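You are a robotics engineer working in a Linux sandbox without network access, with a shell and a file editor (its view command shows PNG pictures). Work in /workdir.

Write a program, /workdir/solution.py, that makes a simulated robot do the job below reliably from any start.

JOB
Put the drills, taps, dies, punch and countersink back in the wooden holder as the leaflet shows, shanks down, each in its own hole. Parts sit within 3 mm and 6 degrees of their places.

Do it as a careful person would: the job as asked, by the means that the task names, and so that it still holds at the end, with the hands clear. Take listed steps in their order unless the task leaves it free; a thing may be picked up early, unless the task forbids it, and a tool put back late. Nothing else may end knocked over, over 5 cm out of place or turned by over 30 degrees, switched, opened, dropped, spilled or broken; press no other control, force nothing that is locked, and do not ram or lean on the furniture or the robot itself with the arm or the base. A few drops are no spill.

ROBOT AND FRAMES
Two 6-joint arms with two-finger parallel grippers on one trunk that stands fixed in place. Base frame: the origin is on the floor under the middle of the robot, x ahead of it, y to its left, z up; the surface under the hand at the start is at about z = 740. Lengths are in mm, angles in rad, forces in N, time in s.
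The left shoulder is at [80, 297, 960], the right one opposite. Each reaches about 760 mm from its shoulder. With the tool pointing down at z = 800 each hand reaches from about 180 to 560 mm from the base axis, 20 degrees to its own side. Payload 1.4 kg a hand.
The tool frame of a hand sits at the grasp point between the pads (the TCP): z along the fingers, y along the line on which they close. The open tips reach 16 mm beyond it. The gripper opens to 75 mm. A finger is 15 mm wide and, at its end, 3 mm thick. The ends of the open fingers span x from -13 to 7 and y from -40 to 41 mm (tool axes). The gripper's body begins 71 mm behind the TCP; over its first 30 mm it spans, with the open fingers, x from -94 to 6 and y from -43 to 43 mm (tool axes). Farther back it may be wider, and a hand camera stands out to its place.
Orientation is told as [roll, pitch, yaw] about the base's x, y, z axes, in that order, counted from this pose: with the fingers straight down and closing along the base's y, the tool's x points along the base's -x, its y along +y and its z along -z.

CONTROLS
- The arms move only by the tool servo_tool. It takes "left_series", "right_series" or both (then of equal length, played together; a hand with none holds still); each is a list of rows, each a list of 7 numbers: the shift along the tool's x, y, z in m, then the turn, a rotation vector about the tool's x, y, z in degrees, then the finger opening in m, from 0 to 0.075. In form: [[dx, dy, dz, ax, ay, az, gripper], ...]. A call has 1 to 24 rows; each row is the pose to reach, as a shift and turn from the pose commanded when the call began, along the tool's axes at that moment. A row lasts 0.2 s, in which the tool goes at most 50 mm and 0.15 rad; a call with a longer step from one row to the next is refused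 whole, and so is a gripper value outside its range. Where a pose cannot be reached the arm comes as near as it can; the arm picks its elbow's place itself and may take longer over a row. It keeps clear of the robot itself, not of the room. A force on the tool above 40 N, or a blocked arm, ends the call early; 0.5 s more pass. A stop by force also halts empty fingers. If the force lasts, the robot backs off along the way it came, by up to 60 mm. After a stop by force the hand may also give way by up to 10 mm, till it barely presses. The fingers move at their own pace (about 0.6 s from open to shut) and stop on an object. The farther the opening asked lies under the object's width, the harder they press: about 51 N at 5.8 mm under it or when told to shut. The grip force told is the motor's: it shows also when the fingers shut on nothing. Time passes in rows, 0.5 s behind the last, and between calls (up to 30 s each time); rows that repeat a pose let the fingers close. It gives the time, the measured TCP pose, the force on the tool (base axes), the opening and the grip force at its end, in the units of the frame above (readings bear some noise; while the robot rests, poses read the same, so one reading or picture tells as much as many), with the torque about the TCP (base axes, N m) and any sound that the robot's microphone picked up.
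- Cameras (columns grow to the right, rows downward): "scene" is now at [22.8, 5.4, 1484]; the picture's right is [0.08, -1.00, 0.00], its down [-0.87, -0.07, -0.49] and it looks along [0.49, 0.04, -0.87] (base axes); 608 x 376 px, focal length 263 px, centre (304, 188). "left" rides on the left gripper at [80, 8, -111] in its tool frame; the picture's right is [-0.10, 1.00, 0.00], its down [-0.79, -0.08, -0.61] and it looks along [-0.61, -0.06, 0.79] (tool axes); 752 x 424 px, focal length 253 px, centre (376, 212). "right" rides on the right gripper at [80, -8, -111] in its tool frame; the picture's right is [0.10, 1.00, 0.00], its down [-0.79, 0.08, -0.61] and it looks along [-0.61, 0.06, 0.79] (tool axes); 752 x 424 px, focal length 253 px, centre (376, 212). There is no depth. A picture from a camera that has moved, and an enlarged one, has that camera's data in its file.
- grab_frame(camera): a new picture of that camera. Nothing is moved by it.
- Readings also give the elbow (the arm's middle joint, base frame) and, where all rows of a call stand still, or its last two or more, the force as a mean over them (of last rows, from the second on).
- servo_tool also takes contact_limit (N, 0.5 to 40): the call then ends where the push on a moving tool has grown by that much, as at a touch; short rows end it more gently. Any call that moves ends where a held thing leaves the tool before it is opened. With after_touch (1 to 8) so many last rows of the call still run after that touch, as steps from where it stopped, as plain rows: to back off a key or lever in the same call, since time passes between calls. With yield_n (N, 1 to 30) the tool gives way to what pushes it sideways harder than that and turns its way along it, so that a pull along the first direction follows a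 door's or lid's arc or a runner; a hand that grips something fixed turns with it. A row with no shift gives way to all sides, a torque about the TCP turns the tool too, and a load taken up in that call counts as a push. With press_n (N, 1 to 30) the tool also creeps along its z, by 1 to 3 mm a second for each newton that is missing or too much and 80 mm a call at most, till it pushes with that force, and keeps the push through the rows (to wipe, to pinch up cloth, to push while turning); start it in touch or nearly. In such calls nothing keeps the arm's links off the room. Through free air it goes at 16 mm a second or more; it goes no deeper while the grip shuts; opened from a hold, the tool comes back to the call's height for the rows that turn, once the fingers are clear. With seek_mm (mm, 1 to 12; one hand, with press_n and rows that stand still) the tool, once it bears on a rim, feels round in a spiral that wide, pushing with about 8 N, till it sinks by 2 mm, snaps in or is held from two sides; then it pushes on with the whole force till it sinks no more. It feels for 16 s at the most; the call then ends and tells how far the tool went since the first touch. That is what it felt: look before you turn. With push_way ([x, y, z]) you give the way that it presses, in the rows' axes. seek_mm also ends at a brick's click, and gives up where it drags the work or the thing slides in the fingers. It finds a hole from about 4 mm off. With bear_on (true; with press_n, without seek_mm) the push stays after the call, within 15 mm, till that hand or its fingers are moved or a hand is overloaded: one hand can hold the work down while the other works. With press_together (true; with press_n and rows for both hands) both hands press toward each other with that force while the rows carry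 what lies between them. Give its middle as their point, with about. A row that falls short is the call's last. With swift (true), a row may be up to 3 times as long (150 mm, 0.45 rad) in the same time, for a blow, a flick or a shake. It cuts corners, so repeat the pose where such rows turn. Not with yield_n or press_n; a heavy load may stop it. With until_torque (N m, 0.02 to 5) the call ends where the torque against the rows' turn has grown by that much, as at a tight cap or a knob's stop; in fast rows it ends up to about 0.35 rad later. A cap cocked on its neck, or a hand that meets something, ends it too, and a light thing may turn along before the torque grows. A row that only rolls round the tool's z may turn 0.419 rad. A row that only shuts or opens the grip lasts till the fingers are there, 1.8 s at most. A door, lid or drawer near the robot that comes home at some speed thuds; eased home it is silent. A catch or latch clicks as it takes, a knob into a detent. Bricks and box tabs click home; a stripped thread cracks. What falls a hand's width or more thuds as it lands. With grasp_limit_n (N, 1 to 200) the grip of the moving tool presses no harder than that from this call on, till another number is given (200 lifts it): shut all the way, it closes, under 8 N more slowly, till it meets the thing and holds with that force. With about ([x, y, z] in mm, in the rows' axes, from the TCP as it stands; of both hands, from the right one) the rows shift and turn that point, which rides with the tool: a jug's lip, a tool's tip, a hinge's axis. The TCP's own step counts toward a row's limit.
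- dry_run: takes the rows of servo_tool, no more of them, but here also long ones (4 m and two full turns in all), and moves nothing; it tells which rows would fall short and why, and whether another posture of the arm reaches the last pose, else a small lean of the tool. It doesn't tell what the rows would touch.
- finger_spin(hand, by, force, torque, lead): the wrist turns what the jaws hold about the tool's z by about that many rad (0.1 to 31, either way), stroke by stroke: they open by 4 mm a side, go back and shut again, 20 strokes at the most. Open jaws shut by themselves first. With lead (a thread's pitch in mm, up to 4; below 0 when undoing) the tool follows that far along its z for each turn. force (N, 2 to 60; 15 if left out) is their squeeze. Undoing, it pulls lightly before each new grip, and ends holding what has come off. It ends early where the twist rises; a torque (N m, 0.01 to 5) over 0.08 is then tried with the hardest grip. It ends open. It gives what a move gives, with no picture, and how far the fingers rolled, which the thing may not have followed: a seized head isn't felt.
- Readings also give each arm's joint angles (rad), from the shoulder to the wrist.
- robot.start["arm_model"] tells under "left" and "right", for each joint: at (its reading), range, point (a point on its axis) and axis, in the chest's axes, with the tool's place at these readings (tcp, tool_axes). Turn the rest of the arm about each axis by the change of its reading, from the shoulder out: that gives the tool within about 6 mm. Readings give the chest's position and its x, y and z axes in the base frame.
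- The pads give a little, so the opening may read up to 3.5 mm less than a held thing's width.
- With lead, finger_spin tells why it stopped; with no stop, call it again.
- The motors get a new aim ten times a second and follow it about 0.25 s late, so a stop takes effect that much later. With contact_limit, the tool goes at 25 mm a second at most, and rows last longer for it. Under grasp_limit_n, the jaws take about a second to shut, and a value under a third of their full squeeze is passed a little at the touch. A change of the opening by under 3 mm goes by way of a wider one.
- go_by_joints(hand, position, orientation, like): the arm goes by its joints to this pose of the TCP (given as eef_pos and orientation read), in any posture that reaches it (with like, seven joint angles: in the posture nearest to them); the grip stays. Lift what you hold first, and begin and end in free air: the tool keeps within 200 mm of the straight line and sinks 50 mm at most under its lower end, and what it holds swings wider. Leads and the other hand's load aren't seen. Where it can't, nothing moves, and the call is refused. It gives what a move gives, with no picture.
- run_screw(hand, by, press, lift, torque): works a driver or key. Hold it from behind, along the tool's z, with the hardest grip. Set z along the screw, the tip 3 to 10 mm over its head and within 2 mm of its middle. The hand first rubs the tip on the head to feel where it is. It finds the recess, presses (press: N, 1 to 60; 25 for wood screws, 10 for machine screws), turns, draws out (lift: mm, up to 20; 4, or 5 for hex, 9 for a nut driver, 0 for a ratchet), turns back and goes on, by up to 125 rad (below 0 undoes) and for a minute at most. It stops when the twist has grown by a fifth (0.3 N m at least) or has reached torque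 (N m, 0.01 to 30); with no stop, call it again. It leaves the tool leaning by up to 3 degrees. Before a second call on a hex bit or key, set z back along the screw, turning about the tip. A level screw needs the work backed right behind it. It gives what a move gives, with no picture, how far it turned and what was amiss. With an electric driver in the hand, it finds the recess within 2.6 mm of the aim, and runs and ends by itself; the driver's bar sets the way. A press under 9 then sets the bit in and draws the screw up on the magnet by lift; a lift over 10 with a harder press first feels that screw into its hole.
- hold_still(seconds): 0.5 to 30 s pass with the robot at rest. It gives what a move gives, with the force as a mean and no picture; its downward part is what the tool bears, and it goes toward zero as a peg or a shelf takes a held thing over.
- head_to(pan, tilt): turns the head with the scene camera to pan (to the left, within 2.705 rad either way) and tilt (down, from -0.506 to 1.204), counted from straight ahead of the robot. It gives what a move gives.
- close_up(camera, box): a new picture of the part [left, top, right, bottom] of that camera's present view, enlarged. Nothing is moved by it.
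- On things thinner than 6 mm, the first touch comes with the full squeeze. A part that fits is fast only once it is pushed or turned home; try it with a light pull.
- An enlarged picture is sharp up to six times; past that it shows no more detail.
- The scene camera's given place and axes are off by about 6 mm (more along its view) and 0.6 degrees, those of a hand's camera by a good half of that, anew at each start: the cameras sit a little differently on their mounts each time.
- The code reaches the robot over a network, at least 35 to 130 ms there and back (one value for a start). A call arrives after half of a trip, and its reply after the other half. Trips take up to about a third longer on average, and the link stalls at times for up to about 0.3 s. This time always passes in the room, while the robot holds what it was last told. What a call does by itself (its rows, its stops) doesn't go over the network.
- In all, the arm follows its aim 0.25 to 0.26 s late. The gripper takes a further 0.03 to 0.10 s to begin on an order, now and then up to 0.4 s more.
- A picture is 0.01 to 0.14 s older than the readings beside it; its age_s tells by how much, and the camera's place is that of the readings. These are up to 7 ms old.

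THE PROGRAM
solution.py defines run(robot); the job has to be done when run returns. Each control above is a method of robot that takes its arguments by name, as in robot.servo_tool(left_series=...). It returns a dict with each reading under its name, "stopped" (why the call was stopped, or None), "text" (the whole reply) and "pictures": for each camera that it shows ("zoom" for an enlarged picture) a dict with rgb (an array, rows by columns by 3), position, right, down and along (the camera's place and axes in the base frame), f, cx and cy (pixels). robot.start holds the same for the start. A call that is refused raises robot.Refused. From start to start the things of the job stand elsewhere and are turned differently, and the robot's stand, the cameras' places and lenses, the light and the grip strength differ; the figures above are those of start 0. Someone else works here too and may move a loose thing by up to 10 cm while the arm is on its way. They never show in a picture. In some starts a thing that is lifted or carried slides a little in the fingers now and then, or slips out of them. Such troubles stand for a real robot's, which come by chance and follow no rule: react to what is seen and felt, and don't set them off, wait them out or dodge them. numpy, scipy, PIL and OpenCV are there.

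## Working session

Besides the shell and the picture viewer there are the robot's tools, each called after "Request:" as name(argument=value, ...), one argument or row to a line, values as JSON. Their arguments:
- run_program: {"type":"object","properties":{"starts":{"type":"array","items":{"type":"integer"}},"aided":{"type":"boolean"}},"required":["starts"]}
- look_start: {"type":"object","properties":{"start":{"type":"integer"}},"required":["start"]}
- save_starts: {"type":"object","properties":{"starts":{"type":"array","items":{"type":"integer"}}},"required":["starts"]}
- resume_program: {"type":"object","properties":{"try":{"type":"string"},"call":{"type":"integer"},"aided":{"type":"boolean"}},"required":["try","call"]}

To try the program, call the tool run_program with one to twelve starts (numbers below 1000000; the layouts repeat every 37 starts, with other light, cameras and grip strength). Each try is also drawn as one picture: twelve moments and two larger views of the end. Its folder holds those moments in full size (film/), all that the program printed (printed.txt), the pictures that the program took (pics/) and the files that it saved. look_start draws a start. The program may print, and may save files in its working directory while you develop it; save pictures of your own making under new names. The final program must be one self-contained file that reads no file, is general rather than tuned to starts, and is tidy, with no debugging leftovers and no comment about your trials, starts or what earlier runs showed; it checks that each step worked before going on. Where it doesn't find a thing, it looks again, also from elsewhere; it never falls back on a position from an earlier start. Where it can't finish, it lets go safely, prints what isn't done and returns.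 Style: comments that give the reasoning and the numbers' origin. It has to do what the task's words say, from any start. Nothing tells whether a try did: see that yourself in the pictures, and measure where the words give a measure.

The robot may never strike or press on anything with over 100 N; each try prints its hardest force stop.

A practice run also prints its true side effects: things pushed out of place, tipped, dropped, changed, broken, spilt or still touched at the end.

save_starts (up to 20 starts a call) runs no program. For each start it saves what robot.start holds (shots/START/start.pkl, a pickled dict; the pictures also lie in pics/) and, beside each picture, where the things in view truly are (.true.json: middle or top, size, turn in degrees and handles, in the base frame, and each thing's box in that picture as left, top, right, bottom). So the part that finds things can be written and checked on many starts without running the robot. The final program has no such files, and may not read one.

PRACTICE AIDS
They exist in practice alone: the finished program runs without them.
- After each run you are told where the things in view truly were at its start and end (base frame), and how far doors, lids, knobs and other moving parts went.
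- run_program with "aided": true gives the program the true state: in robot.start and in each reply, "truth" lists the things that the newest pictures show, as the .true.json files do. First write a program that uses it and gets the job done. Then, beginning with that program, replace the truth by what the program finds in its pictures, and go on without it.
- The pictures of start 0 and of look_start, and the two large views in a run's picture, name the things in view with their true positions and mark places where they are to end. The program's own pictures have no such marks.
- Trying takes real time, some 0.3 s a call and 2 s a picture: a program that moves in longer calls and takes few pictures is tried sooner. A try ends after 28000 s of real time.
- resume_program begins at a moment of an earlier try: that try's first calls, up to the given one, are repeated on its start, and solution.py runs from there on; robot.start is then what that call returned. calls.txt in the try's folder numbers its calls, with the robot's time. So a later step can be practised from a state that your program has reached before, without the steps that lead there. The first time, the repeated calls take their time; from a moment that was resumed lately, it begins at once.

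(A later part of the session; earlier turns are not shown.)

Request:
run_program(
  starts=[76,58,62,69,72,53],
  aided=true,
)

```text
start 76: the program ran to its end; ended at 635 s after 650 calls; force stops 0; side effects: none; picture: runs/027_start76/film.png
truly, at the start (base frame, mm): smallest twist drill middle [276.0, 536.0, 782.0], turned -11.0 degrees; smallest thread tap middle [218.0, 458.0, 773.0], turned 29.0 degrees; small twist drill middle [259.0, 450.0, 784.0], turned 69.0 degrees; small thread tap middle [235.0, 544.0, 780.0], turned 109.0 degrees; large twist drill middle [244.0, 588.0, 789.0], turned 149.0 degrees; large thread tap middle [285.0, 579.0, 782.0], turned -171.0 degrees; largest twist drill middle [209.0, 415.0, 798.0], turned -131.0 degrees; largest thread tap middle [268.0, 493.0, 785.0], turned -91.0 degrees; red dot punch middle [226.0, 501.0, 789.0], turned -51.0 degrees; gold countersink middle [469.0, 405.0, 767.0], turned 19.0 degrees; smallest thread die middle [759.0, 187.0, 744.0], turned -43.0 degrees; small thread die middle [525.0, 111.0, 745.0], turned 154.0 degrees; large thread die middle [459.0, 152.0, 747.0], turned -140.0 degrees; largest thread die middle [613.0, 167.0, 749.0], turned -92.0 degrees; white wash rack middle [247.0, 497.0, 752.0], turned -11.0 degrees; leaflet middle [586.0, 432.0, 887.0], turned -46.0 degrees
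truly, at the end (base frame, mm): smallest twist drill middle [395.0, 443.0, 785.0], turned -46.0 degrees; smallest thread tap middle [365.0, 413.0, 776.0], turned -34.0 degrees; small twist drill middle [427.0, 410.0, 787.0], turned 19.0 degrees; small thread tap middle [398.0, 380.0, 783.0], turned 89.0 degrees; large twist drill middle [464.0, 373.0, 792.0], turned 103.0 degrees; large thread tap middle [434.0, 343.0, 785.0], turned 145.0 degrees; largest twist drill middle [505.0, 332.0, 802.0], turned 155.0 degrees; largest thread tap middle [475.0, 302.0, 788.0], turned -144.0 degrees; red dot punch middle [543.0, 294.0, 792.0], turned -113.0 degrees; gold countersink middle [513.0, 264.0, 775.0], turned -78.0 degrees; smallest thread die middle [331.0, 379.0, 759.0], turned -43.0 degrees; small thread die middle [364.0, 346.0, 760.0], turned -177.0 degrees; large thread die middle [401.0, 309.0, 762.0], turned -67.0 degrees; largest thread die middle [442.0, 268.0, 764.0], turned -63.0 degrees; white wash rack middle [247.0, 497.0, 752.0], turned -11.0 degrees; leaflet middle [586.0, 432.0, 887.0], turned -46.0 degrees
truly, parts that move: door lever turns from 0 (shut) to 40 (open) degrees: -0 at the start, -0 to -0 on the way, -0 at the end
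All the parts are in the holder.
calls 650 clock 635 real 590 seated 14 setbacks 4 lost 0

start 58: the program ran to its end; ended at 727 s after 878 calls; force stops 0; side effects: none; picture: runs/027_start58/film.png
truly, at the start (base frame, mm): smallest twist drill middle [570.0, 197.0, 782.0], turned -94.0 degrees; smallest thread tap middle [485.0, 246.0, 773.0], turned -54.0 degrees; small twist drill middle [482.0, 204.0, 784.0], turned -14.0 degrees; small thread tap middle [573.0, 239.0, 780.0], turned 26.0 degrees; large twist drill middle [617.0, 236.0, 789.0], turned 66.0 degrees; large thread tap middle [614.0, 194.0, 782.0], turned 106.0 degrees; largest twist drill middle [442.0, 249.0, 798.0], turned 146.0 degrees; largest thread tap middle [526.0, 201.0, 785.0], turned -174.0 degrees; red dot punch middle [529.0, 243.0, 789.0], turned -134.0 degrees; gold countersink middle [419.0, 117.0, 767.0], turned 84.0 degrees; smallest thread die middle [566.0, -243.0, 744.0], turned 119.0 degrees; small thread die middle [477.0, 21.0, 745.0], turned 38.0 degrees; large thread die middle [645.0, -282.0, 747.0], turned -64.0 degrees; largest thread die middle [478.0, -79.0, 749.0], turned -4.0 degrees; door lever middle [239.0, 472.0, 1021.0], turned to -0.0 degrees (shut 0.0, open 40.0); white wash rack middle [528.0, 222.0, 752.0], turned -94.0 degrees
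truly, at the end (base frame, mm): smallest twist drill middle [642.0, 84.0, 785.0], turned -112.0 degrees; smallest thread tap middle [600.0, 84.0, 776.0], turned -69.0 degrees; small twist drill middle [642.0, 38.0, 787.0], turned -26.0 degrees; small thread tap middle [600.0, 38.0, 783.0], turned 8.0 degrees; large twist drill middle [642.0, -15.0, 792.0], turned 48.0 degrees; large thread tap middle [600.0, -14.0, 785.0], turned 86.0 degrees; largest twist drill middle [642.0, -72.0, 802.0], turned 121.0 degrees; largest thread tap middle [600.0, -72.0, 788.0], turned -142.0 degrees; red dot punch middle [642.0, -127.0, 792.0], turned 176.0 degrees; gold countersink middle [600.0, -126.0, 775.0], turned 53.0 degrees; smallest thread die middle [698.0, -225.0, 744.0], turned 137.0 degrees; small thread die middle [552.0, 37.0, 760.0], turned 44.0 degrees; large thread die middle [551.0, -14.0, 762.0], turned -56.0 degrees; largest thread die middle [552.0, -73.0, 764.0], turned -7.0 degrees; door lever middle [239.0, 472.0, 1021.0], turned to -0.0 degrees (shut 0.0, open 40.0); white wash rack middle [527.0, 222.0, 752.0], turned -94.0 degrees
truly, parts that move: door lever turns from 0 (shut) to 40 (open) degrees: -0 at the start, -0 to -0 on the way, -0 at the end
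Not done: the M8 die was not found.
calls 878 clock 727 real 755 seated 13 setbacks 6 lost 2

start 62: the program ran to its end; ended at 466 s after 575 calls; force stops 0; side effects: none; picture: runs/027_start62/film.png
truly, at the start (base frame, mm): smallest twist drill middle [546.0, 179.0, 782.0], turned -102.0 degrees; smallest thread tap middle [469.0, 239.0, 773.0], turned -62.0 degrees; small twist drill middle [460.0, 198.0, 784.0], turned -22.0 degrees; small thread tap middle [555.0, 221.0, 780.0], turned 18.0 degrees; large twist drill middle [598.0, 211.0, 789.0], turned 58.0 degrees; large thread tap middle [589.0, 170.0, 782.0], turned 98.0 degrees; largest twist drill middle [426.0, 249.0, 798.0], turned 138.0 degrees; largest thread tap middle [503.0, 189.0, 785.0], turned 178.0 degrees; red dot punch middle [512.0, 230.0, 789.0], turned -142.0 degrees; gold countersink middle [580.0, 324.0, 767.0], turned -72.0 degrees; smallest thread die middle [552.0, -186.0, 744.0], turned 172.0 degrees; small thread die middle [567.0, -259.0, 745.0], turned -7.0 degrees; large thread die middle [402.0, -43.0, 747.0], turned -151.0 degrees; largest thread die middle [671.0, -345.0, 749.0], turned 58.0 degrees; door lever middle [239.0, 472.0, 1021.0], turned to -0.0 degrees (shut 0.0, open 40.0); white wash rack middle [507.0, 209.0, 752.0], turned -102.0 degrees
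truly, at the end (base frame, mm): smallest twist drill middle [642.0, 83.0, 785.0], turned -108.0 degrees; smallest thread tap middle [600.0, 83.0, 776.0], turned -74.0 degrees; small twist drill middle [642.0, 37.0, 787.0], turned -33.0 degrees; small thread tap middle [600.0, 38.0, 783.0], turned 1.0 degrees; large twist drill middle [642.0, -15.0, 792.0], turned 40.0 degrees; large thread tap middle [600.0, -15.0, 785.0], turned 81.0 degrees; largest twist drill middle [641.0, -72.0, 802.0], turned 109.0 degrees; largest thread tap middle [600.0, -72.0, 788.0], turned 158.0 degrees; red dot punch middle [642.0, -126.0, 792.0], turned -169.0 degrees; gold countersink middle [600.0, -127.0, 775.0], turned -103.0 degrees; smallest thread die middle [553.0, 84.0, 759.0], turned -164.0 degrees; small thread die middle [553.0, 38.0, 760.0], turned 23.0 degrees; large thread die middle [552.0, -15.0, 762.0], turned -159.0 degrees; largest thread die middle [553.0, -72.0, 764.0], turned 88.0 degrees; door lever middle [239.0, 472.0, 1021.0], turned to -0.0 degrees (shut 0.0, open 40.0); white wash rack middle [506.0, 208.0, 752.0], turned -102.0 degrees
truly, parts that move: door lever turns from 0 (shut) to 40 (open) degrees: -0 at the start, -0 to -0 on the way, -0 at the end
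All the parts are in the holder.
calls 575 clock 466 real 487 seated 14 setbacks 0 lost 0

start 69: the program ran to its end; ended at 792 s after 890 calls; force stops 0; side effects: none; picture: runs/027_start69/film.png
truly, at the start (base frame, mm): smallest twist drill middle [547.0, 181.0, 782.0], turned -99.0 degrees; smallest thread tap middle [467.0, 236.0, 773.0], turned -59.0 degrees; small twist drill middle [460.0, 195.0, 784.0], turned -19.0 degrees; small thread tap middle [554.0, 223.0, 780.0], turned 21.0 degrees; large twist drill middle [597.0, 216.0, 789.0], turned 61.0 degrees; large thread tap middle [591.0, 175.0, 782.0], turned 101.0 degrees; largest twist drill middle [423.0, 243.0, 798.0], turned 141.0 degrees; largest thread tap middle [504.0, 188.0, 785.0], turned -179.0 degrees; red dot punch middle [510.0, 230.0, 789.0], turned -139.0 degrees; gold countersink middle [470.0, -180.0, 767.0], turned 125.0 degrees; smallest thread die middle [690.0, -240.0, 744.0], turned 10.0 degrees; small thread die middle [422.0, -93.0, 745.0], turned 69.0 degrees; large thread die middle [624.0, -322.0, 747.0], turned 160.0 degrees; largest thread die middle [442.0, 11.0, 749.0], turned 140.0 degrees; white wash rack middle [507.0, 209.0, 752.0], turned -99.0 degrees; pin link middle [445.0, -428.0, 760.0], turned -83.0 degrees
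truly, at the end (base frame, mm): smallest twist drill middle [642.0, 83.0, 785.0], turned -106.0 degrees; smallest thread tap middle [600.0, 83.0, 776.0], turned -70.0 degrees; small twist drill middle [642.0, 37.0, 787.0], turned -29.0 degrees; small thread tap middle [600.0, 37.0, 783.0], turned 4.0 degrees; large twist drill middle [642.0, -15.0, 792.0], turned 42.0 degrees; large thread tap middle [600.0, -15.0, 785.0], turned 83.0 degrees; largest twist drill middle [642.0, -72.0, 802.0], turned 116.0 degrees; largest thread tap middle [600.0, -72.0, 788.0], turned -69.0 degrees; red dot punch middle [642.0, -127.0, 792.0], turned -161.0 degrees; gold countersink middle [600.0, -127.0, 775.0], turned 126.0 degrees; smallest thread die middle [552.0, 84.0, 759.0], turned 44.0 degrees; small thread die middle [552.0, 38.0, 760.0], turned 73.0 degrees; large thread die middle [552.0, -15.0, 762.0], turned -176.0 degrees; largest thread die middle [552.0, -72.0, 764.0], turned 114.0 degrees; white wash rack middle [505.0, 208.0, 752.0], turned -99.0 degrees; pin link middle [445.0, -428.0, 760.0], turned -83.0 degrees
truly, parts that move: door lever turns from 0 (shut) to 40 (open) degrees: -0 at the start, -0 to -0 on the way, -0 at the end
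All the parts are in the holder.
calls 890 clock 792 real 776 seated 14 setbacks 10 lost 0

start 72: the program ran to its end; ended at 485 s after 561 calls; force stops 0; side effects: none; picture: runs/027_start72/film.png
truly, at the start (base frame, mm): smallest twist drill middle [456.0, 156.0, 782.0], turned -102.0 degrees; smallest thread tap middle [379.0, 214.0, 773.0], turned -62.0 degrees; small twist drill middle [370.0, 173.0, 784.0], turned -22.0 degrees; small thread tap middle [465.0, 197.0, 780.0], turned 18.0 degrees; large twist drill middle [508.0, 188.0, 789.0], turned 58.0 degrees; large thread tap middle [500.0, 147.0, 782.0], turned 98.0 degrees; largest twist drill middle [336.0, 223.0, 798.0], turned 138.0 degrees; largest thread tap middle [413.0, 164.0, 785.0], turned 178.0 degrees; red dot punch middle [422.0, 206.0, 789.0], turned -142.0 degrees; gold countersink middle [567.0, 133.0, 767.0], turned -159.0 degrees; smallest thread die middle [382.0, 18.0, 744.0], turned 57.0 degrees; small thread die middle [311.0, -43.0, 745.0], turned -16.0 degrees; large thread die middle [329.0, 56.0, 747.0], turned 4.0 degrees; largest thread die middle [404.0, -176.0, 749.0], turned 84.0 degrees; white wash rack middle [418.0, 185.0, 752.0], turned -102.0 degrees; door lever middle [139.0, 472.0, 1021.0], turned to -0.0 degrees (shut 0.0, open 40.0)
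truly, at the end (base frame, mm): smallest twist drill middle [542.0, 84.0, 785.0], turned -105.0 degrees; smallest thread tap middle [500.0, 83.0, 776.0], turned -72.0 degrees; small twist drill middle [542.0, 37.0, 787.0], turned -28.0 degrees; small thread tap middle [500.0, 37.0, 783.0], turned 3.0 degrees; large twist drill middle [542.0, -15.0, 792.0], turned 43.0 degrees; large thread tap middle [500.0, -15.0, 785.0], turned 82.0 degrees; largest twist drill middle [542.0, -73.0, 802.0], turned 117.0 degrees; largest thread tap middle [500.0, -72.0, 788.0], turned 172.0 degrees; red dot punch middle [542.0, -127.0, 792.0], turned -159.0 degrees; gold countersink middle [500.0, -126.0, 775.0], turned -115.0 degrees; smallest thread die middle [452.0, 83.0, 759.0], turned 59.0 degrees; small thread die middle [453.0, 38.0, 760.0], turned -21.0 degrees; large thread die middle [452.0, -15.0, 762.0], turned 18.0 degrees; largest thread die middle [452.0, -72.0, 764.0], turned 95.0 degrees; white wash rack middle [417.0, 185.0, 752.0], turned -102.0 degrees; pin link middle [345.0, -428.0, 760.0], turned -83.0 degrees
truly, parts that move: door lever turns from 0 (shut) to 40 (open) degrees: -0 at the start, -0 to -0 on the way, -0 at the end
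All the parts are in the holder.
calls 561 clock 485 real 472 seated 14 setbacks 2 lost 2

start 53: the program ran to its end; ended at 483 s after 561 calls; force stops 0; side effects: none; picture: runs/027_start53/film.png
truly, at the start (base frame, mm): smallest twist drill middle [403.0, 323.0, 782.0], turned -58.0 degrees; smallest thread tap middle [306.0, 312.0, 773.0], turned -18.0 degrees; small twist drill middle [328.0, 276.0, 784.0], turned 22.0 degrees; small thread tap middle [381.0, 358.0, 780.0], turned 62.0 degrees; large twist drill middle [418.0, 382.0, 789.0], turned 102.0 degrees; large thread tap middle [440.0, 346.0, 782.0], turned 142.0 degrees; largest twist drill middle [269.0, 289.0, 798.0], turned -178.0 degrees; largest thread tap middle [365.0, 299.0, 785.0], turned -138.0 degrees; red dot punch middle [343.0, 335.0, 789.0], turned -98.0 degrees; gold countersink middle [474.0, 110.0, 767.0], turned -136.0 degrees; smallest thread die middle [451.0, -71.0, 744.0], turned 114.0 degrees; small thread die middle [227.0, 0.0, 745.0], turned -116.0 degrees; large thread die middle [375.0, -98.0, 747.0], turned 170.0 degrees; largest thread die middle [362.0, -203.0, 749.0], turned -145.0 degrees; pin link middle [313.0, -334.0, 760.0], turned -95.0 degrees; pin link middle [245.0, -328.0, 760.0], turned -83.0 degrees
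truly, at the end (base frame, mm): smallest twist drill middle [442.0, 184.0, 785.0], turned -79.0 degrees; smallest thread tap middle [400.0, 184.0, 776.0], turned -39.0 degrees; small twist drill middle [442.0, 138.0, 787.0], turned 3.0 degrees; small thread tap middle [400.0, 138.0, 783.0], turned 25.0 degrees; large twist drill middle [442.0, 86.0, 792.0], turned 59.0 degrees; large thread tap middle [400.0, 86.0, 785.0], turned 102.0 degrees; largest twist drill middle [442.0, 28.0, 802.0], turned 149.0 degrees; largest thread tap middle [400.0, 28.0, 788.0], turned -167.0 degrees; red dot punch middle [442.0, -26.0, 792.0], turned -136.0 degrees; gold countersink middle [400.0, -26.0, 775.0], turned -151.0 degrees; smallest thread die middle [352.0, 184.0, 759.0], turned 83.0 degrees; small thread die middle [352.0, 138.0, 760.0], turned -54.0 degrees; large thread die middle [353.0, 87.0, 762.0], turned 160.0 degrees; largest thread die middle [353.0, 28.0, 764.0], turned -144.0 degrees; pin link middle [313.0, -334.0, 760.0], turned -95.0 degrees; white wash rack middle [354.0, 318.0, 752.0], turned -58.0 degrees
truly, parts that move: door lever turns from 0 (shut) to 40 (open) degrees: -0 at the start, -0 to -0 on the way, -0 at the end
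All the parts are in the holder.
calls 561 clock 483 real 489 seated 14 setbacks 1 lost 0
```

```bash
cd /workdir; ls dev dev/src; wc -l dev/src/*.py; ls runs | tail -20
```

```text
dev:
__pycache__
ba0.py
ba1.py
ba2.py
build.sh
cams.py
d.py
dropdata.py
drops.py
exp1.py
exp2.py
exp3.py
exp4.py
exp_head.py
find0.py
grip0.py
harness.py
holders.json
holders2.json
id0.py
id1.py
k24.sh
kin0.py
layouts.py
lib.py
log22.pkl
log22b.pkl
lost.py
m.png
m0.png
m1.png
m2.png
meas1.py
meas2.py
meas3.py
mont.py
off.py
old_20_things.py
old_30_edges.py
ov.py
reach1.py
rect1.py
src
sub.py
t1.py
t10.py
t11.py
t12.py
t13.py
t14.py
t15.py
t16.py
t17.py
t18.py
t19.py
t2.py
t20.py
t21.py
t22.py
t23.py
t24.py
t25.py
t26.py
t27.py
t3.py
t30.py
t31.py
t32.py
t33.py
t34.py
t35.py
t36.py
t37.py
t4.py
t5.py
t6.py
t7.py
t8.py
t9.py
tr.sh
tt.py
util.py

dev/src:
05_trace.py
10_geometry.py
20_edges.py
30_things.py
40_arm.py
50_bench.py
55_strays.py
60_moves.py
70_job.py
    15 dev/src/05_trace.py
   146 dev/src/10_geometry.py
   193 dev/src/20_edges.py
   375 dev/src/30_things.py
   231 dev/src/40_arm.py
   312 dev/src/50_bench.py
   154 dev/src/55_strays.py
   307 dev/src/60_moves.py
   501 dev/src/70_job.py
  2234 total
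023_start10
023_start11
023_start12
023_start2
023_start8
023_start9
024_start10
024_start9
025_start10
025_start9
026_start39
026_start49
026_start52
026_start64
027_start53
027_start58
027_start62
027_start69
027_start72
027_start76
```

```bash
cd /workdir; ls runs/027*; grep -E "SETBACK|LOST|staging|Setback" runs/027_start58/trace.txt | cut -c1-220; cat runs/027_start58/printed.txt | tail -20 | cut -c1-220
```

```text
runs/027_start53:
calls.txt
dumps.pkl
film
film.png
log.pkl
pics
printed.txt
solution.py
start.pkl
trace.txt

runs/027_start58:
calls.txt
dumps.pkl
film
film.png
log.pkl
pics
printed.txt
solution.py
start.pkl
trace.txt

runs/027_start62:
calls.txt
dumps.pkl
film
film.png
log.pkl
pics
printed.txt
solution.py
start.pkl
trace.txt

runs/027_start69:
calls.txt
dumps.pkl
film
film.png
log.pkl
pics
printed.txt
solution.py
start.pkl
trace.txt

runs/027_start72:
calls.txt
dumps.pkl
film
film.png
log.pkl
pics
printed.txt
solution.py
start.pkl
trace.txt

runs/027_start76:
calls.txt
dumps.pkl
film
film.png
log.pkl
pics
printed.txt
solution.py
start.pkl
trace.txt
#89 SETBACK the 10.2 mm drill cannot be put in as it is held
#90 SETBACK the 10.2 mm drill cannot be put in as it is held
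#201 staging punch [-178 -210 44.5]
#256 SETBACK the right arm was stopped: stopped in row 2 (left hand): the held thing left the tool; the commanded pose is now the measured one
#257 LOST M16 tap [-75.42 118.02 34.49] 0
#274 staging M16 tap [-153 -235 7.66]
#500 SETBACK the M12 die is not where it was
#648 SETBACK the left arm was stopped: stopped in row 1 (right hand): the held thing left the tool; the commanded pose is now the measured one
#650 LOST M8 die [-32.95 -327.53 33.23] 0
#667 SETBACK the M8 die is not between the fingers
Not done: the M8 die was not found.
calls 878 clock 727 real 755 seated 13 setbacks 6 lost 2
```

```bash
cd /workdir/dev; wc -c src/*.py; cat src/70_job.py | head -270
```

```text
   426 src/05_trace.py
  4781 src/10_geometry.py
 10167 src/20_edges.py
 20005 src/30_things.py
 12856 src/40_arm.py
 17498 src/50_bench.py
  8698 src/55_strays.py
 17433 src/60_moves.py
 25155 src/70_job.py
117019 total
# ---------------------------------------------------------------------------------------
# The job
# ---------------------------------------------------------------------------------------

# Spots in the holder's frame that are looked at, in turn, for things that are missing.
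SEARCH_SPOTS = ((-40, 170), (-120, -330), (60, -330), (90, -90), (-150, -60), (90, 150), (-140, 280))
STEPS_PER_TURN = 20     # a part takes two steps, and up to six more each time that it falls
ROUNDS = 3


class Job:
    def __init__(self, robot):
        self.robot = robot
        self.bench = Bench(robot)
        self.planner = Planner(self.bench)
        self.setbacks = 0       # with the part that is being put back

    # --- finding things ---

    def find_holder(self):
        """Spread the hands high over the bench, then take the likeliest holder that the hands'
        cameras confirm."""
        bench = self.bench
        for ahead, aside, lean in ((290, 230, 5), (260, 330, 15), (330, 150, 10)):
            for arm in bench.arms:
                spot = (ahead, aside * np.sign(arm.base[1]), BENCH_Z + 230)
                self.planner.move(arm, frame(hand_axes(0, lean), spot), opening=60)
                arm.find_fingers()
            views = [arm.picture() for arm in bench.arms]
            scene = View(self.robot.grab_frame(camera="scene")["pictures"]["scene"])
            for source in (scene, *views):
                for _, bench.holder.pose in sorted(bench.holder_candidates(source), key=lambda c: -c[0])[:2]:
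                    oriented = [(arm, view) for arm, view in zip(bench.arms, views) if bench.orient(arm, view, True)]
                    for arm, view in oriented:
                        bench.take_stock(arm, view)
                    if oriented:
                        return True
            bench.holder.pose = None
        return False

    def search(self, parts):
        """Look over the bench from near by until these parts are found."""
        bench, planner = self.bench, self.planner
        for spot in SEARCH_SPOTS:
            if all(part.place for part in parts):
                return
            point = carry(bench.holder.pose, [(*spot, 10)])
            for arm in sorted(bench.arms, key=lambda arm: norm(point - arm.base)):
                pose = planner.viewpoint(arm, point, 300, 30)
                if pose is not None:
                    planner.travel(arm, pose, 60)
                    arm.find_fingers()
                    bench.take_stock(arm, bench.look(arm))
                    break

    def watch(self, spot):
        """Have both hands' cameras look at the spot, from two sides. Gives the arms that do."""
        planner, lookers, across = self.planner, [], None
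        for arm in sorted(self.bench.arms, key=lambda arm: norm(spot - arm.base)):
            pose = planner.viewpoint(arm, spot[None], 280, 45 if lookers else 25, across)
            if pose is None and lookers:
                pose = planner.viewpoint(arm, spot[None], 280, 45)
            if pose is not None and planner.try_travel(arm, pose, 70, shy=bool(lookers)):
                lookers.append(arm)
                across = np.degrees(bearing(pose[:3, 2]))
        return lookers

    def search_stray(self, part):
        """Look for a part that has gone missing: round its last place, then farther and farther."""
        bench = self.bench
        spots = carry(bench.holder.pose, [(*spot, 0) for spot in SEARCH_SPOTS])
        for x, y, _ in (part.last, *sorted(spots, key=lambda spot: norm(spot - part.last))):
            spot = np.array([x, y, BENCH_Z + UPPER_TIER + 10])
            lookers = self.watch(spot)
            pose = find_stray(bench, lookers, part, spot) if lookers else None
            if pose is not None:
                return self.settle(part, pose)

    def settle(self, part, pose):
        """Note where the part has been seen, and whether that is home. The bounds leave room for
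        the hole's play and the errors of sight, and lie within the job's 3 mm and 6 degrees."""
        miss = pose[:3, 3] - self.bench.home_of(part)
        trace("settle", part.name, miss, tilt(pose))
        if norm(miss[:2]) < 2.0 and abs(miss[2]) < (2.0 if part.kind == "die" else 3.0) and tilt(pose) < 4.5:
            part.place, part.pose = "seat", frame(None, self.bench.home_of(part))
            return
        feet, _ = standing(self.bench, part, pose[None, :3, 3])
        flat = tilt(pose) < 4 and abs(feet[0, 2] - pose[2, 3]) < 3
        part.place, part.pose = "loose", frame(None, feet[0]) if flat else pose

    def sight(self, arm, part, level):
        """Measure the part from the hand that is about to take it. Someone may have moved it."""
        bench = self.bench
        view = bench.look(arm, part.middle(part.pose) if lies(part.pose) else carry(part.pose, min(part.length, 20) * UP), 2)
        racked, there = part.place == "rack", True
        if racked and (bench.rack in view.anchors or len(bench.visible(view, bench.rack)) > 40):
            there = bench.rack in view.anchors
        elif bench.shown(view, part, part.pose) > 0.35:     # also over the rack's far end
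            share, *found = bench.examine(arm, view, part, part.pose, 1 if racked else level)
            there = share > (0.3 if part.kind == "tap" else 0.45)
            if there:
                part.pose, arm.error, arm.spread = found
        if not there:
            if racked:
                self.follow_rack()
            else:
                part.forget()
            raise Setback(f"the {part.name} is not where it was")

    def follow_rack(self):
        """Look for the rack round its last place."""
        bench = self.bench
        for arm in self.watch(carry(bench.rack.pose, RACK_TOP * UP)):
            view = bench.look(arm)
            bench.cover_grippers(view)
            if bench.find_rack(view):
                return

    # --- taking a part ---

    def pick(self, part, arm, tool, opening):
        """Take the part, with the tool at that pose if the part is where it is thought to be."""
        bench, planner = self.bench, self.planner
        grasp, flat = inverse(part.pose) @ tool, lies(part.pose)
        way = UP if flat or part.kind == "die" else part.pose[:3, 2]

        def over(lift):
            return shifted(part.pose @ grasp, lift * way)

        clear = carry(part.pose, part.skin)[:, 2].max() - carry(tool, FINGER_END)[:, 2].min() + 22
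        planner.travel(arm, over(clear), opening, onward=[over(0)])
        bench.look(arm)
        self.sight(arm, part, 3)
        if norm(offset(arm.pose(), over(clear))[:2]) > 2:
            planner.move(arm, over(clear - 8))
        if flat:
            # A lying peg is only caught from right on the surface. The arm comes to rest some
            # millimetres high or low, so the tips are aimed under it, which the soft arm takes up.
            planner.move(arm, over(12), over(-6), row_mm=8, touching=True)
            bench.look(arm)
            trace("pick miss", offset(arm.pose(), over(0))[:3])
        else:
            self.close_in(arm, part, over)
        arm.grip(0, rows=4)
        trace("gap", part.name, arm.gap)
        if not self.holds(arm, part):
            arm.grip(opening, rows=3)
            planner.move(arm, shifted(arm.pose(), clear * way))
            part.forget()
            raise Setback(f"the {part.name} is not between the fingers")
        arm.load, arm.hold, part.place = part, centred(inverse(arm.pose()) @ part.pose), "hand"
        planner.move(arm, shifted(arm.pose(), (RACK_TOP + 5) * way), row_mm=10)

    def close_in(self, arm, part, over):
        """Lower the open fingers round an upright part, again and again till they rest right.
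        over(lift) gives the tool's pose at that height over the grip."""
        # Ahead, sideways and in height. Sideways the jaws draw a part to them if it stands free.
        allowed = np.array((1.5, 3.0, 0.2 * part.length) if part.kind == "die" else (2.0, 2.0, 4.0))
        for attempt in range(5):
            self.planner.move(arm, over(12), over(0), row_mm=12)
            self.sight(arm, part, 1.2)
            miss, jaws = offset(arm.pose(), over(0))[:3], arm.pose()[:3, 1]
            trace("pick miss", miss)
            if np.all(np.abs([miss @ np.cross(jaws, UP), miss @ jaws, miss[2]]) < allowed * (1 + attempt / 5)):
                return
        raise Setback(f"the fingers do not come to rest at the {part.name}")

    @staticmethod
    def holds(arm, part):
        """The pads give, so the gap may read up to 3.5 mm under the part's width."""
        return 2 * part.shank - 4 < arm.gap < 2 * part.radius + 2

    # --- putting it down ---

    def post_watcher(self, arm, spot, heading):
        """Have the other hand's camera look at the spot from the side. Gives the arms that see it."""
        planner, watcher = self.planner, self.planner.other(arm)
        points = spot + np.outer((4, 12, 22), UP)
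        if not planner.sees(watcher, watcher.pose(), points, heading):
            pose = planner.viewpoint(watcher, points, 290, 55, heading)
            if pose is None or not planner.try_travel(watcher, pose, 60, shy=True):
                return [arm]
            self.bench.look(watcher)
        return [watcher, arm]

    def views_of_load(self, arm, lookers):
        foot = (arm.pose() @ arm.hold)[:3, 3]
        return [self.bench.look(looker, foot, np.clip(norm(looker.camera()[:3, 3] - foot) / 90, 2.5, 4))
                for looker in lookers]

    def fit_load(self, arm, views, pose, spread, above=-1.0):
        """Fit the held part to the views, and note how it sits in the fingers if they show it."""
        pose, _, shares, _ = self.bench.measure(views, arm.load, pose, spread, 2, above)
        trace("load", shares, offset(arm.pose() @ arm.hold, pose)[:3], np.degrees(offset(arm.pose() @ arm.hold, pose)[3:5]))
        if min(shares) > 0.3:
            arm.hold = inverse(arm.pose()) @ pose
        return min(shares) > 0.3

    def gauge(self, arm, lookers):
        """Measure afresh how the part sits in the fingers. It may have swung about the line
        between the pads, or slid, so such poses are tried before each fit: first for its axis,
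        then along that for its end."""
        bench, part, views = self.bench, arm.load, self.views_of_load(arm, lookers)
        models = [bench.visible(view, part, arm.pose() @ arm.hold) for view in views]

        def likeliest(poses, width, costs, toll=0.0):
            scores = sum(scan(view, edges, poses, width, toll) for view, edges in zip(views, models))
            return poses[np.argmax(scores - costs)]

        swings = np.radians(steps(18, 3) if part.kind == "die" else steps(30, 1.5))
        swung = np.array([frame(turn([0, a, 0]), PINCH - turn([0, a, 0]) @ PINCH) for a in swings])
        index, ahead, slides = lattice(range(len(swings)), steps(4, 1), np.arange(-4, 7)).T
        index = index.astype(int)
        poses = (arm.pose() @ flat_frames(np.outer(ahead, (1, 0, 0)), 0) @ swung[index] @ arm.hold
                 @ flat_frames(np.outer(slides, -UP), 0))
        pose = likeliest(poses, 1.5, 0.2 * np.abs(swings[index]) + 0.004 * np.hypot(ahead, slides))
        shifts = lattice(steps(2, 1), steps(2, 1), steps(2, 1))
        pose = likeliest(flat_frames(shifts, 0) @ pose, 1.0, 0.005 * np.linalg.norm(shifts, axis=1))
        if part.kind != "die":
            pose = bench.measure(views, part, pose, doubt(2, 0.1, 0.03), 2, above=6)[0]
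            models = [part.profile(carry(inverse(pose), view.eye)) for view in views]
            for view in views:
                bench.cover_grippers(view)
                # The dark hole right under it would pass for more of its shank.
                view.cover(circle_edge(bench.seat_of(part), part.shank + 2, ANY, 12)[:, :3])
            slides = np.arange(-10, 25, 0.5)
            poses = pose @ flat_frames(np.outer(slides, -UP), 0)
            pose = likeliest(poses, 0.7, 0.001 * np.abs(slides), 0.25 if part.kind == "tap" else 0.5)
        if not self.fit_load(arm, views, pose, doubt(2, 1, 0.03)):
            raise Setback(f"the {part.name} cannot be made out in the fingers")

    def track(self, arm, lookers):
        """Where the held part's foot is, or None if the part has shifted in the fingers. The
        foot's rim is not used, as it cannot be told from the hole's close under it."""
        views = self.views_of_load(arm, lookers)
        if self.fit_load(arm, views, arm.pose() @ arm.hold, doubt(0.4, 0.2, 0.004), above=2.0):
            return (arm.pose() @ arm.hold)[:3, 3]
        return None

    def lower(self, arm, mouth):
        """Let the part down in short steps, so that it presses only lightly if it meets the rim,
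        where the soft arm would skid. Gives whether it went in."""
        part = arm.load
        depth = min(part.depth, grip_height(arm.hold))
        foot = (arm.pose() @ arm.hold)[:3, 3] - mouth
        for step in (foot[2] + 6, 12, 12, 12):
            self.planner.move(arm, shifted(arm.pose(), -min(step, foot[2] + depth + 3) * UP), row_mm=5, touching=True)
            self.bench.look(arm, mouth, 2.5)
            foot = (arm.pose() @ arm.hold)[:3, 3] - mouth
            trace("sunk", foot, arm.force)
            if norm(foot[:2]) > 2.0:
                return False
            if -foot[2] > 0.8 * depth:
                break
        return -foot[2] > 0.4 * depth

    def stand(self, arm):
        """The frame for holding() at the mouth of the held part's hole."""
        bench, part = self.bench, arm.load
        # Even if it has slid up in the fingers, they stay over the holder.
        depth = part.depth if part.kind == "die" else min(part.depth, grip_height(arm.hold) - 8)
        score, spun = self.planner.stance(arm, part, arm.hold, frame(None, bench.seat_of(part) - depth * UP),
                                          2 * part.radius + RELEASE_ROOM, Obstacles(bench, [part]))
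        if score < 0 or depth < 0.5 * part.depth:
            raise Setback(f"the {part.name} cannot be put in as it is held")
        return shifted(spun, depth * UP)

    def insert(self, arm):
        """Bring the held part over its hole, line it up by sight, and let it down into it."""
        bench, planner, part = self.bench, self.planner, arm.load
```

```bash
cd /workdir/dev; cat src/70_job.py | tail -n +271
```

```text
        mouth, stand = bench.seat_of(part), self.stand(arm)

        def over(lift):
            return holding(arm.hold, shifted(stand, lift * UP))

        planner.travel(arm, over(25), onward=[over(-part.depth)])
        bench.look(arm)
        lookers = self.post_watcher(arm, mouth, np.degrees(bearing(stand[:3, 0])))
        # The base joint has backlash, so it is always brought in from the same side.
        aside = 5 * np.cross(UP, unit((mouth - arm.base) * [1, 1, 0]))
        foot = None
        for attempt in range(14):
            if foot is None:
                before = over(0)
                self.gauge(arm, lookers)
                if norm(offset(before, over(0))[3:]) > 0.06:
                    stand = self.stand(arm)     # it has swung, so the hand leans otherwise
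                    planner.move(arm, over(30))
            planner.move(arm, shifted(over(20), aside), over(12), over(4), row_mm=8)
            foot = self.track(arm, lookers)
            trace("hover miss", None if foot is None else foot - mouth)
            if foot is None:
                planner.move(arm, over(25))
            elif norm((foot - mouth)[:2]) <= min(1.0 + 0.1 * attempt, 1.5):
                if self.lower(arm, mouth):
                    break
                planner.move(arm, shifted(arm.pose(), 30 * UP))
                foot = None
        else:
            raise Setback(f"the {part.name} does not go into its hole")
        self.release(arm, frame(None, bench.home_of(part)))
        self.check(part, lookers)

    def check(self, part, lookers):
        """See whether the part, which is thought to be in its hole, sits there as it should."""
        bench = self.bench
        views = [bench.look(looker, bench.seat_of(part), 2.5) for looker in lookers]
        spread = doubt(1, 3 if part.kind == "die" else 1, 0.05)
        pose, _, shares, shown = bench.measure(views, part, part.pose, spread, 3)
        trace("check", part.name, shares, shown)
        if shown < 0.15 and part.place == "seat":
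            return      # these views cannot tell, and an earlier one could
        self.settle(part, pose)
        if part.place != "seat" or np.mean(shares) < 0.4:
            part.forget()

    def set_down(self, arm, rests):
        """Put the held part on the bench, in the first of these poses that the arm can give it.
        Gives whether there was one."""
        planner, part = self.planner, arm.load
        obstacles = Obstacles(self.bench, [part])
        for rest in rests:
            score, spun = planner.stance(arm, part, arm.hold, rest, 2 * part.radius + RELEASE_ROOM, obstacles)
            tool = holding(arm.hold, spun)
            if score > 0 and planner.try_travel(arm, shifted(tool, 25 * UP)):
                self.bench.look(arm)
                planner.move(arm, shifted(tool, -2 * UP), row_mm=6, touching=True)
                self.bench.look(arm)
                miss = (arm.pose() @ arm.hold)[:3, 3] - rest[:3, 3]
                trace("set down", part.name, miss)
                self.release(arm, shifted(rest, miss * [1, 1, 0]))
                return True
        return False

    def let_go(self, arm):
        """The last resort: lower the part as it is held, on a free spot if the arm gets there, till
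        it or the hand touches, and open."""
        part, pose = arm.load, arm.pose()
        skin = carry(pose, np.vstack([carry(arm.hold, part.skin), gripper_skin(round(arm.gap))]))
        lowest = np.r_[pose[:2, 3], skin[:, 2].min()]
        for rest in islice(self.planner.layouts(part, frame(None, lowest)), 8):
            if self.planner.try_travel(arm, shifted(pose, rest[:3, 3] + 25 * UP - lowest)):
                break
        lowest += (arm.pose() - pose)[:3, 3]
        drop = lowest[2] - self.bench.surface(lowest[None])[0]
        arm.move(shifted(arm.pose(), -drop * UP), row_mm=5, touching=True, contact_limit=15)
        try:
            self.release(arm, arm.pose() @ arm.hold)
        finally:
            if not arm.load:
                part.forget()

    def release(self, arm, pose):
        """Let go of the part, which should then be at that pose, and lift the hand off it."""
        part = arm.load
        arm.grip(2 * part.radius + RELEASE_ROOM, rows=3)
        arm.load = arm.hold = None
        part.place, part.pose = "loose", pose
        self.planner.move(arm, shifted(arm.pose(), 30 * UP), row_mm=12)

    # --- the steps, and what to do when one fails ---

    def recover(self):
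        """After a setback: feel whether a held part is still there, and get clear. If that
        was not enough, also put the part down, so that it is taken afresh."""
        planner = self.planner
        for arm in self.bench.arms:
            part = arm.load
            if part:
                arm.grip(0, rows=3)
                part.pose = arm.pose() @ arm.hold
                if not self.holds(arm, part):
                    trace("LOST", part.name, carry(inverse(self.bench.holder.pose), part.pose[:3, 3]), arm.gap)
                    arm.load = arm.hold = None
                    part.forget()
            if arm.pose()[2, 3] < BENCH_Z + 130:
                planner.move(arm, planner.raised(arm, arm.pose(), arm.pose()[2, 3] + 36))
        if self.setbacks % 2 == 0:
            for arm in self.bench.arms:
                if arm.load:
                    self.put_aside(arm)
            for arm in self.bench.arms:
                planner.make_way(arm)

    def put_aside(self, arm):
        """Lay the held part on the bench if the hold allows that, else stand it there."""
        part, here = arm.load, arm.pose()[:3, 3]
        steep = abs(arm.hold[0, 2]) > 0.8 and part.kind != "die"
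        likes = [frame(turn([0, np.pi / 2, 0]), here), frame(None, here)][0 if steep else 1:]
        if not self.set_down(arm, (rest for like in likes for rest in self.planner.layouts(part, like))):
            self.let_go(arm)

    def stage(self, part, home=()):
        """Move the part to where it is easier to take. Gives whether there was such a place."""
        plan = self.planner.staging(part, home)
        trace("staging", part.name, plan and carry(inverse(self.bench.holder.pose), part.middle(plan[1])))
        if plan:
            grip, rest = plan
            self.pick(part, *grip)
            if not self.set_down(grip[0], [rest]):
                self.put_aside(grip[0])
        return bool(plan)

    def advance(self, part, before):
        """Take the next step with the part; False if there is none for now. While the parts
        `before` it are still to go in, it is only moved if they would be in the way of taking it."""
        bench = self.bench
        if part.place is None:
            if part.last is None:
                self.search([part])
            else:
                self.search_stray(part)
            return part.place is not None
        if part.place == "hand":
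            step = self.put_aside if before else self.insert
            step(next(arm for arm in bench.arms if arm.load))
            return True
        grip = self.planner.grip(part, part.pose, frame(None, bench.home_of(part)), before)
        trace("grip", part.name, grip and (grip[0].side, round(tilt(grip[1] @ frame(TOOL_DOWN))), grip[2]))
        if not grip:
            return self.stage(part, before)
        if not before:
            self.pick(part, *grip)
        return not before

    def attempt(self, step, *arguments):
        """Gives what the step gives, or None after a setback. A fit to a picture that shows
        nothing of its thing may have no solution, which counts as one too."""
        try:
            return step(*arguments)
        except (Setback, ValueError) as setback:
            print(f"Setback: {setback}.") if 0 else trace("SETBACK", str(setback) if isinstance(setback, Setback) else __import__("traceback").format_exc())
            self.setbacks += 1
        with suppress(Setback):     # the next step begins from whatever state this leaves
            self.recover()
        return None

    def put_back(self, part, before=()):
        """Go on with the part till it is home, there is no way on, or an arm has bumped thrice."""
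        arms, self.setbacks = self.bench.arms, 0
        allowed = sum(arm.bumps for arm in arms) + 3
        for _ in range(STEPS_PER_TURN):
            if part.place == "seat" or sum(arm.bumps for arm in arms) >= allowed:
                break
            self.planner.whim = 2.0 * min(self.setbacks, 4)
            outcome = self.attempt(self.advance, part, before)
            if outcome is False:
                break
            if outcome is None and part.place == "loose" and self.setbacks % 3 == 0:
                part.forget()       # perhaps it is not as it was seen
        self.empty_hands()

    def empty_hands(self):
        for arm, step in product(self.bench.arms, (self.put_aside, self.let_go, self.let_go)):
            if arm.load:
                self.attempt(step, arm)

    def review(self):
        """Look once more at every part that has been put back: a later one may have upset it."""
        bench = self.bench
        lookers = self.watch(carry(bench.holder.pose, (TAP_ROW, COLUMNS[2], UPPER_TIER)))
        for part in bench.parts:
            if part.place == "seat" and lookers:
                self.check(part, lookers)
        return True

    def work(self):
        """Put the parts back in the leaflet's order. Those that stand free are first moved where
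        the others would bar the way to them. What is left or found amiss gets another turn."""
        parts = self.bench.parts
        if not any(self.attempt(self.find_holder) for _ in range(2)):
            return
        self.attempt(self.search, parts)
        for index, part in enumerate(parts):
            if part.place == "loose":
                self.put_back(part, before=parts[:index])
        for _ in range(ROUNDS):
            for part in parts:
                self.put_back(part)
            any(self.attempt(self.review) for _ in range(2))
            if all(part.place == "seat" for part in parts):
                break
        for arm in self.bench.arms:
            self.attempt(self.planner.make_way, arm)

    def report(self):
        states = {"rack": "is still in the rack", "loose": "is not in its place",
                  "hand": "could not be put down", None: "was not found"}
        left = [f"the {part.name} {states[part.place]}" for part in self.bench.parts if part.place != "seat"]
        if self.bench.holder.pose is None:
            print("Not done: the holder was not found, and nothing has been moved.")
        elif left:
            print("Not done: " + "; ".join(left) + ".")
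        else:
            print("All the parts are in the holder.")


def run(robot):
    job = Job(robot)
    job.work()
    job.report()
```

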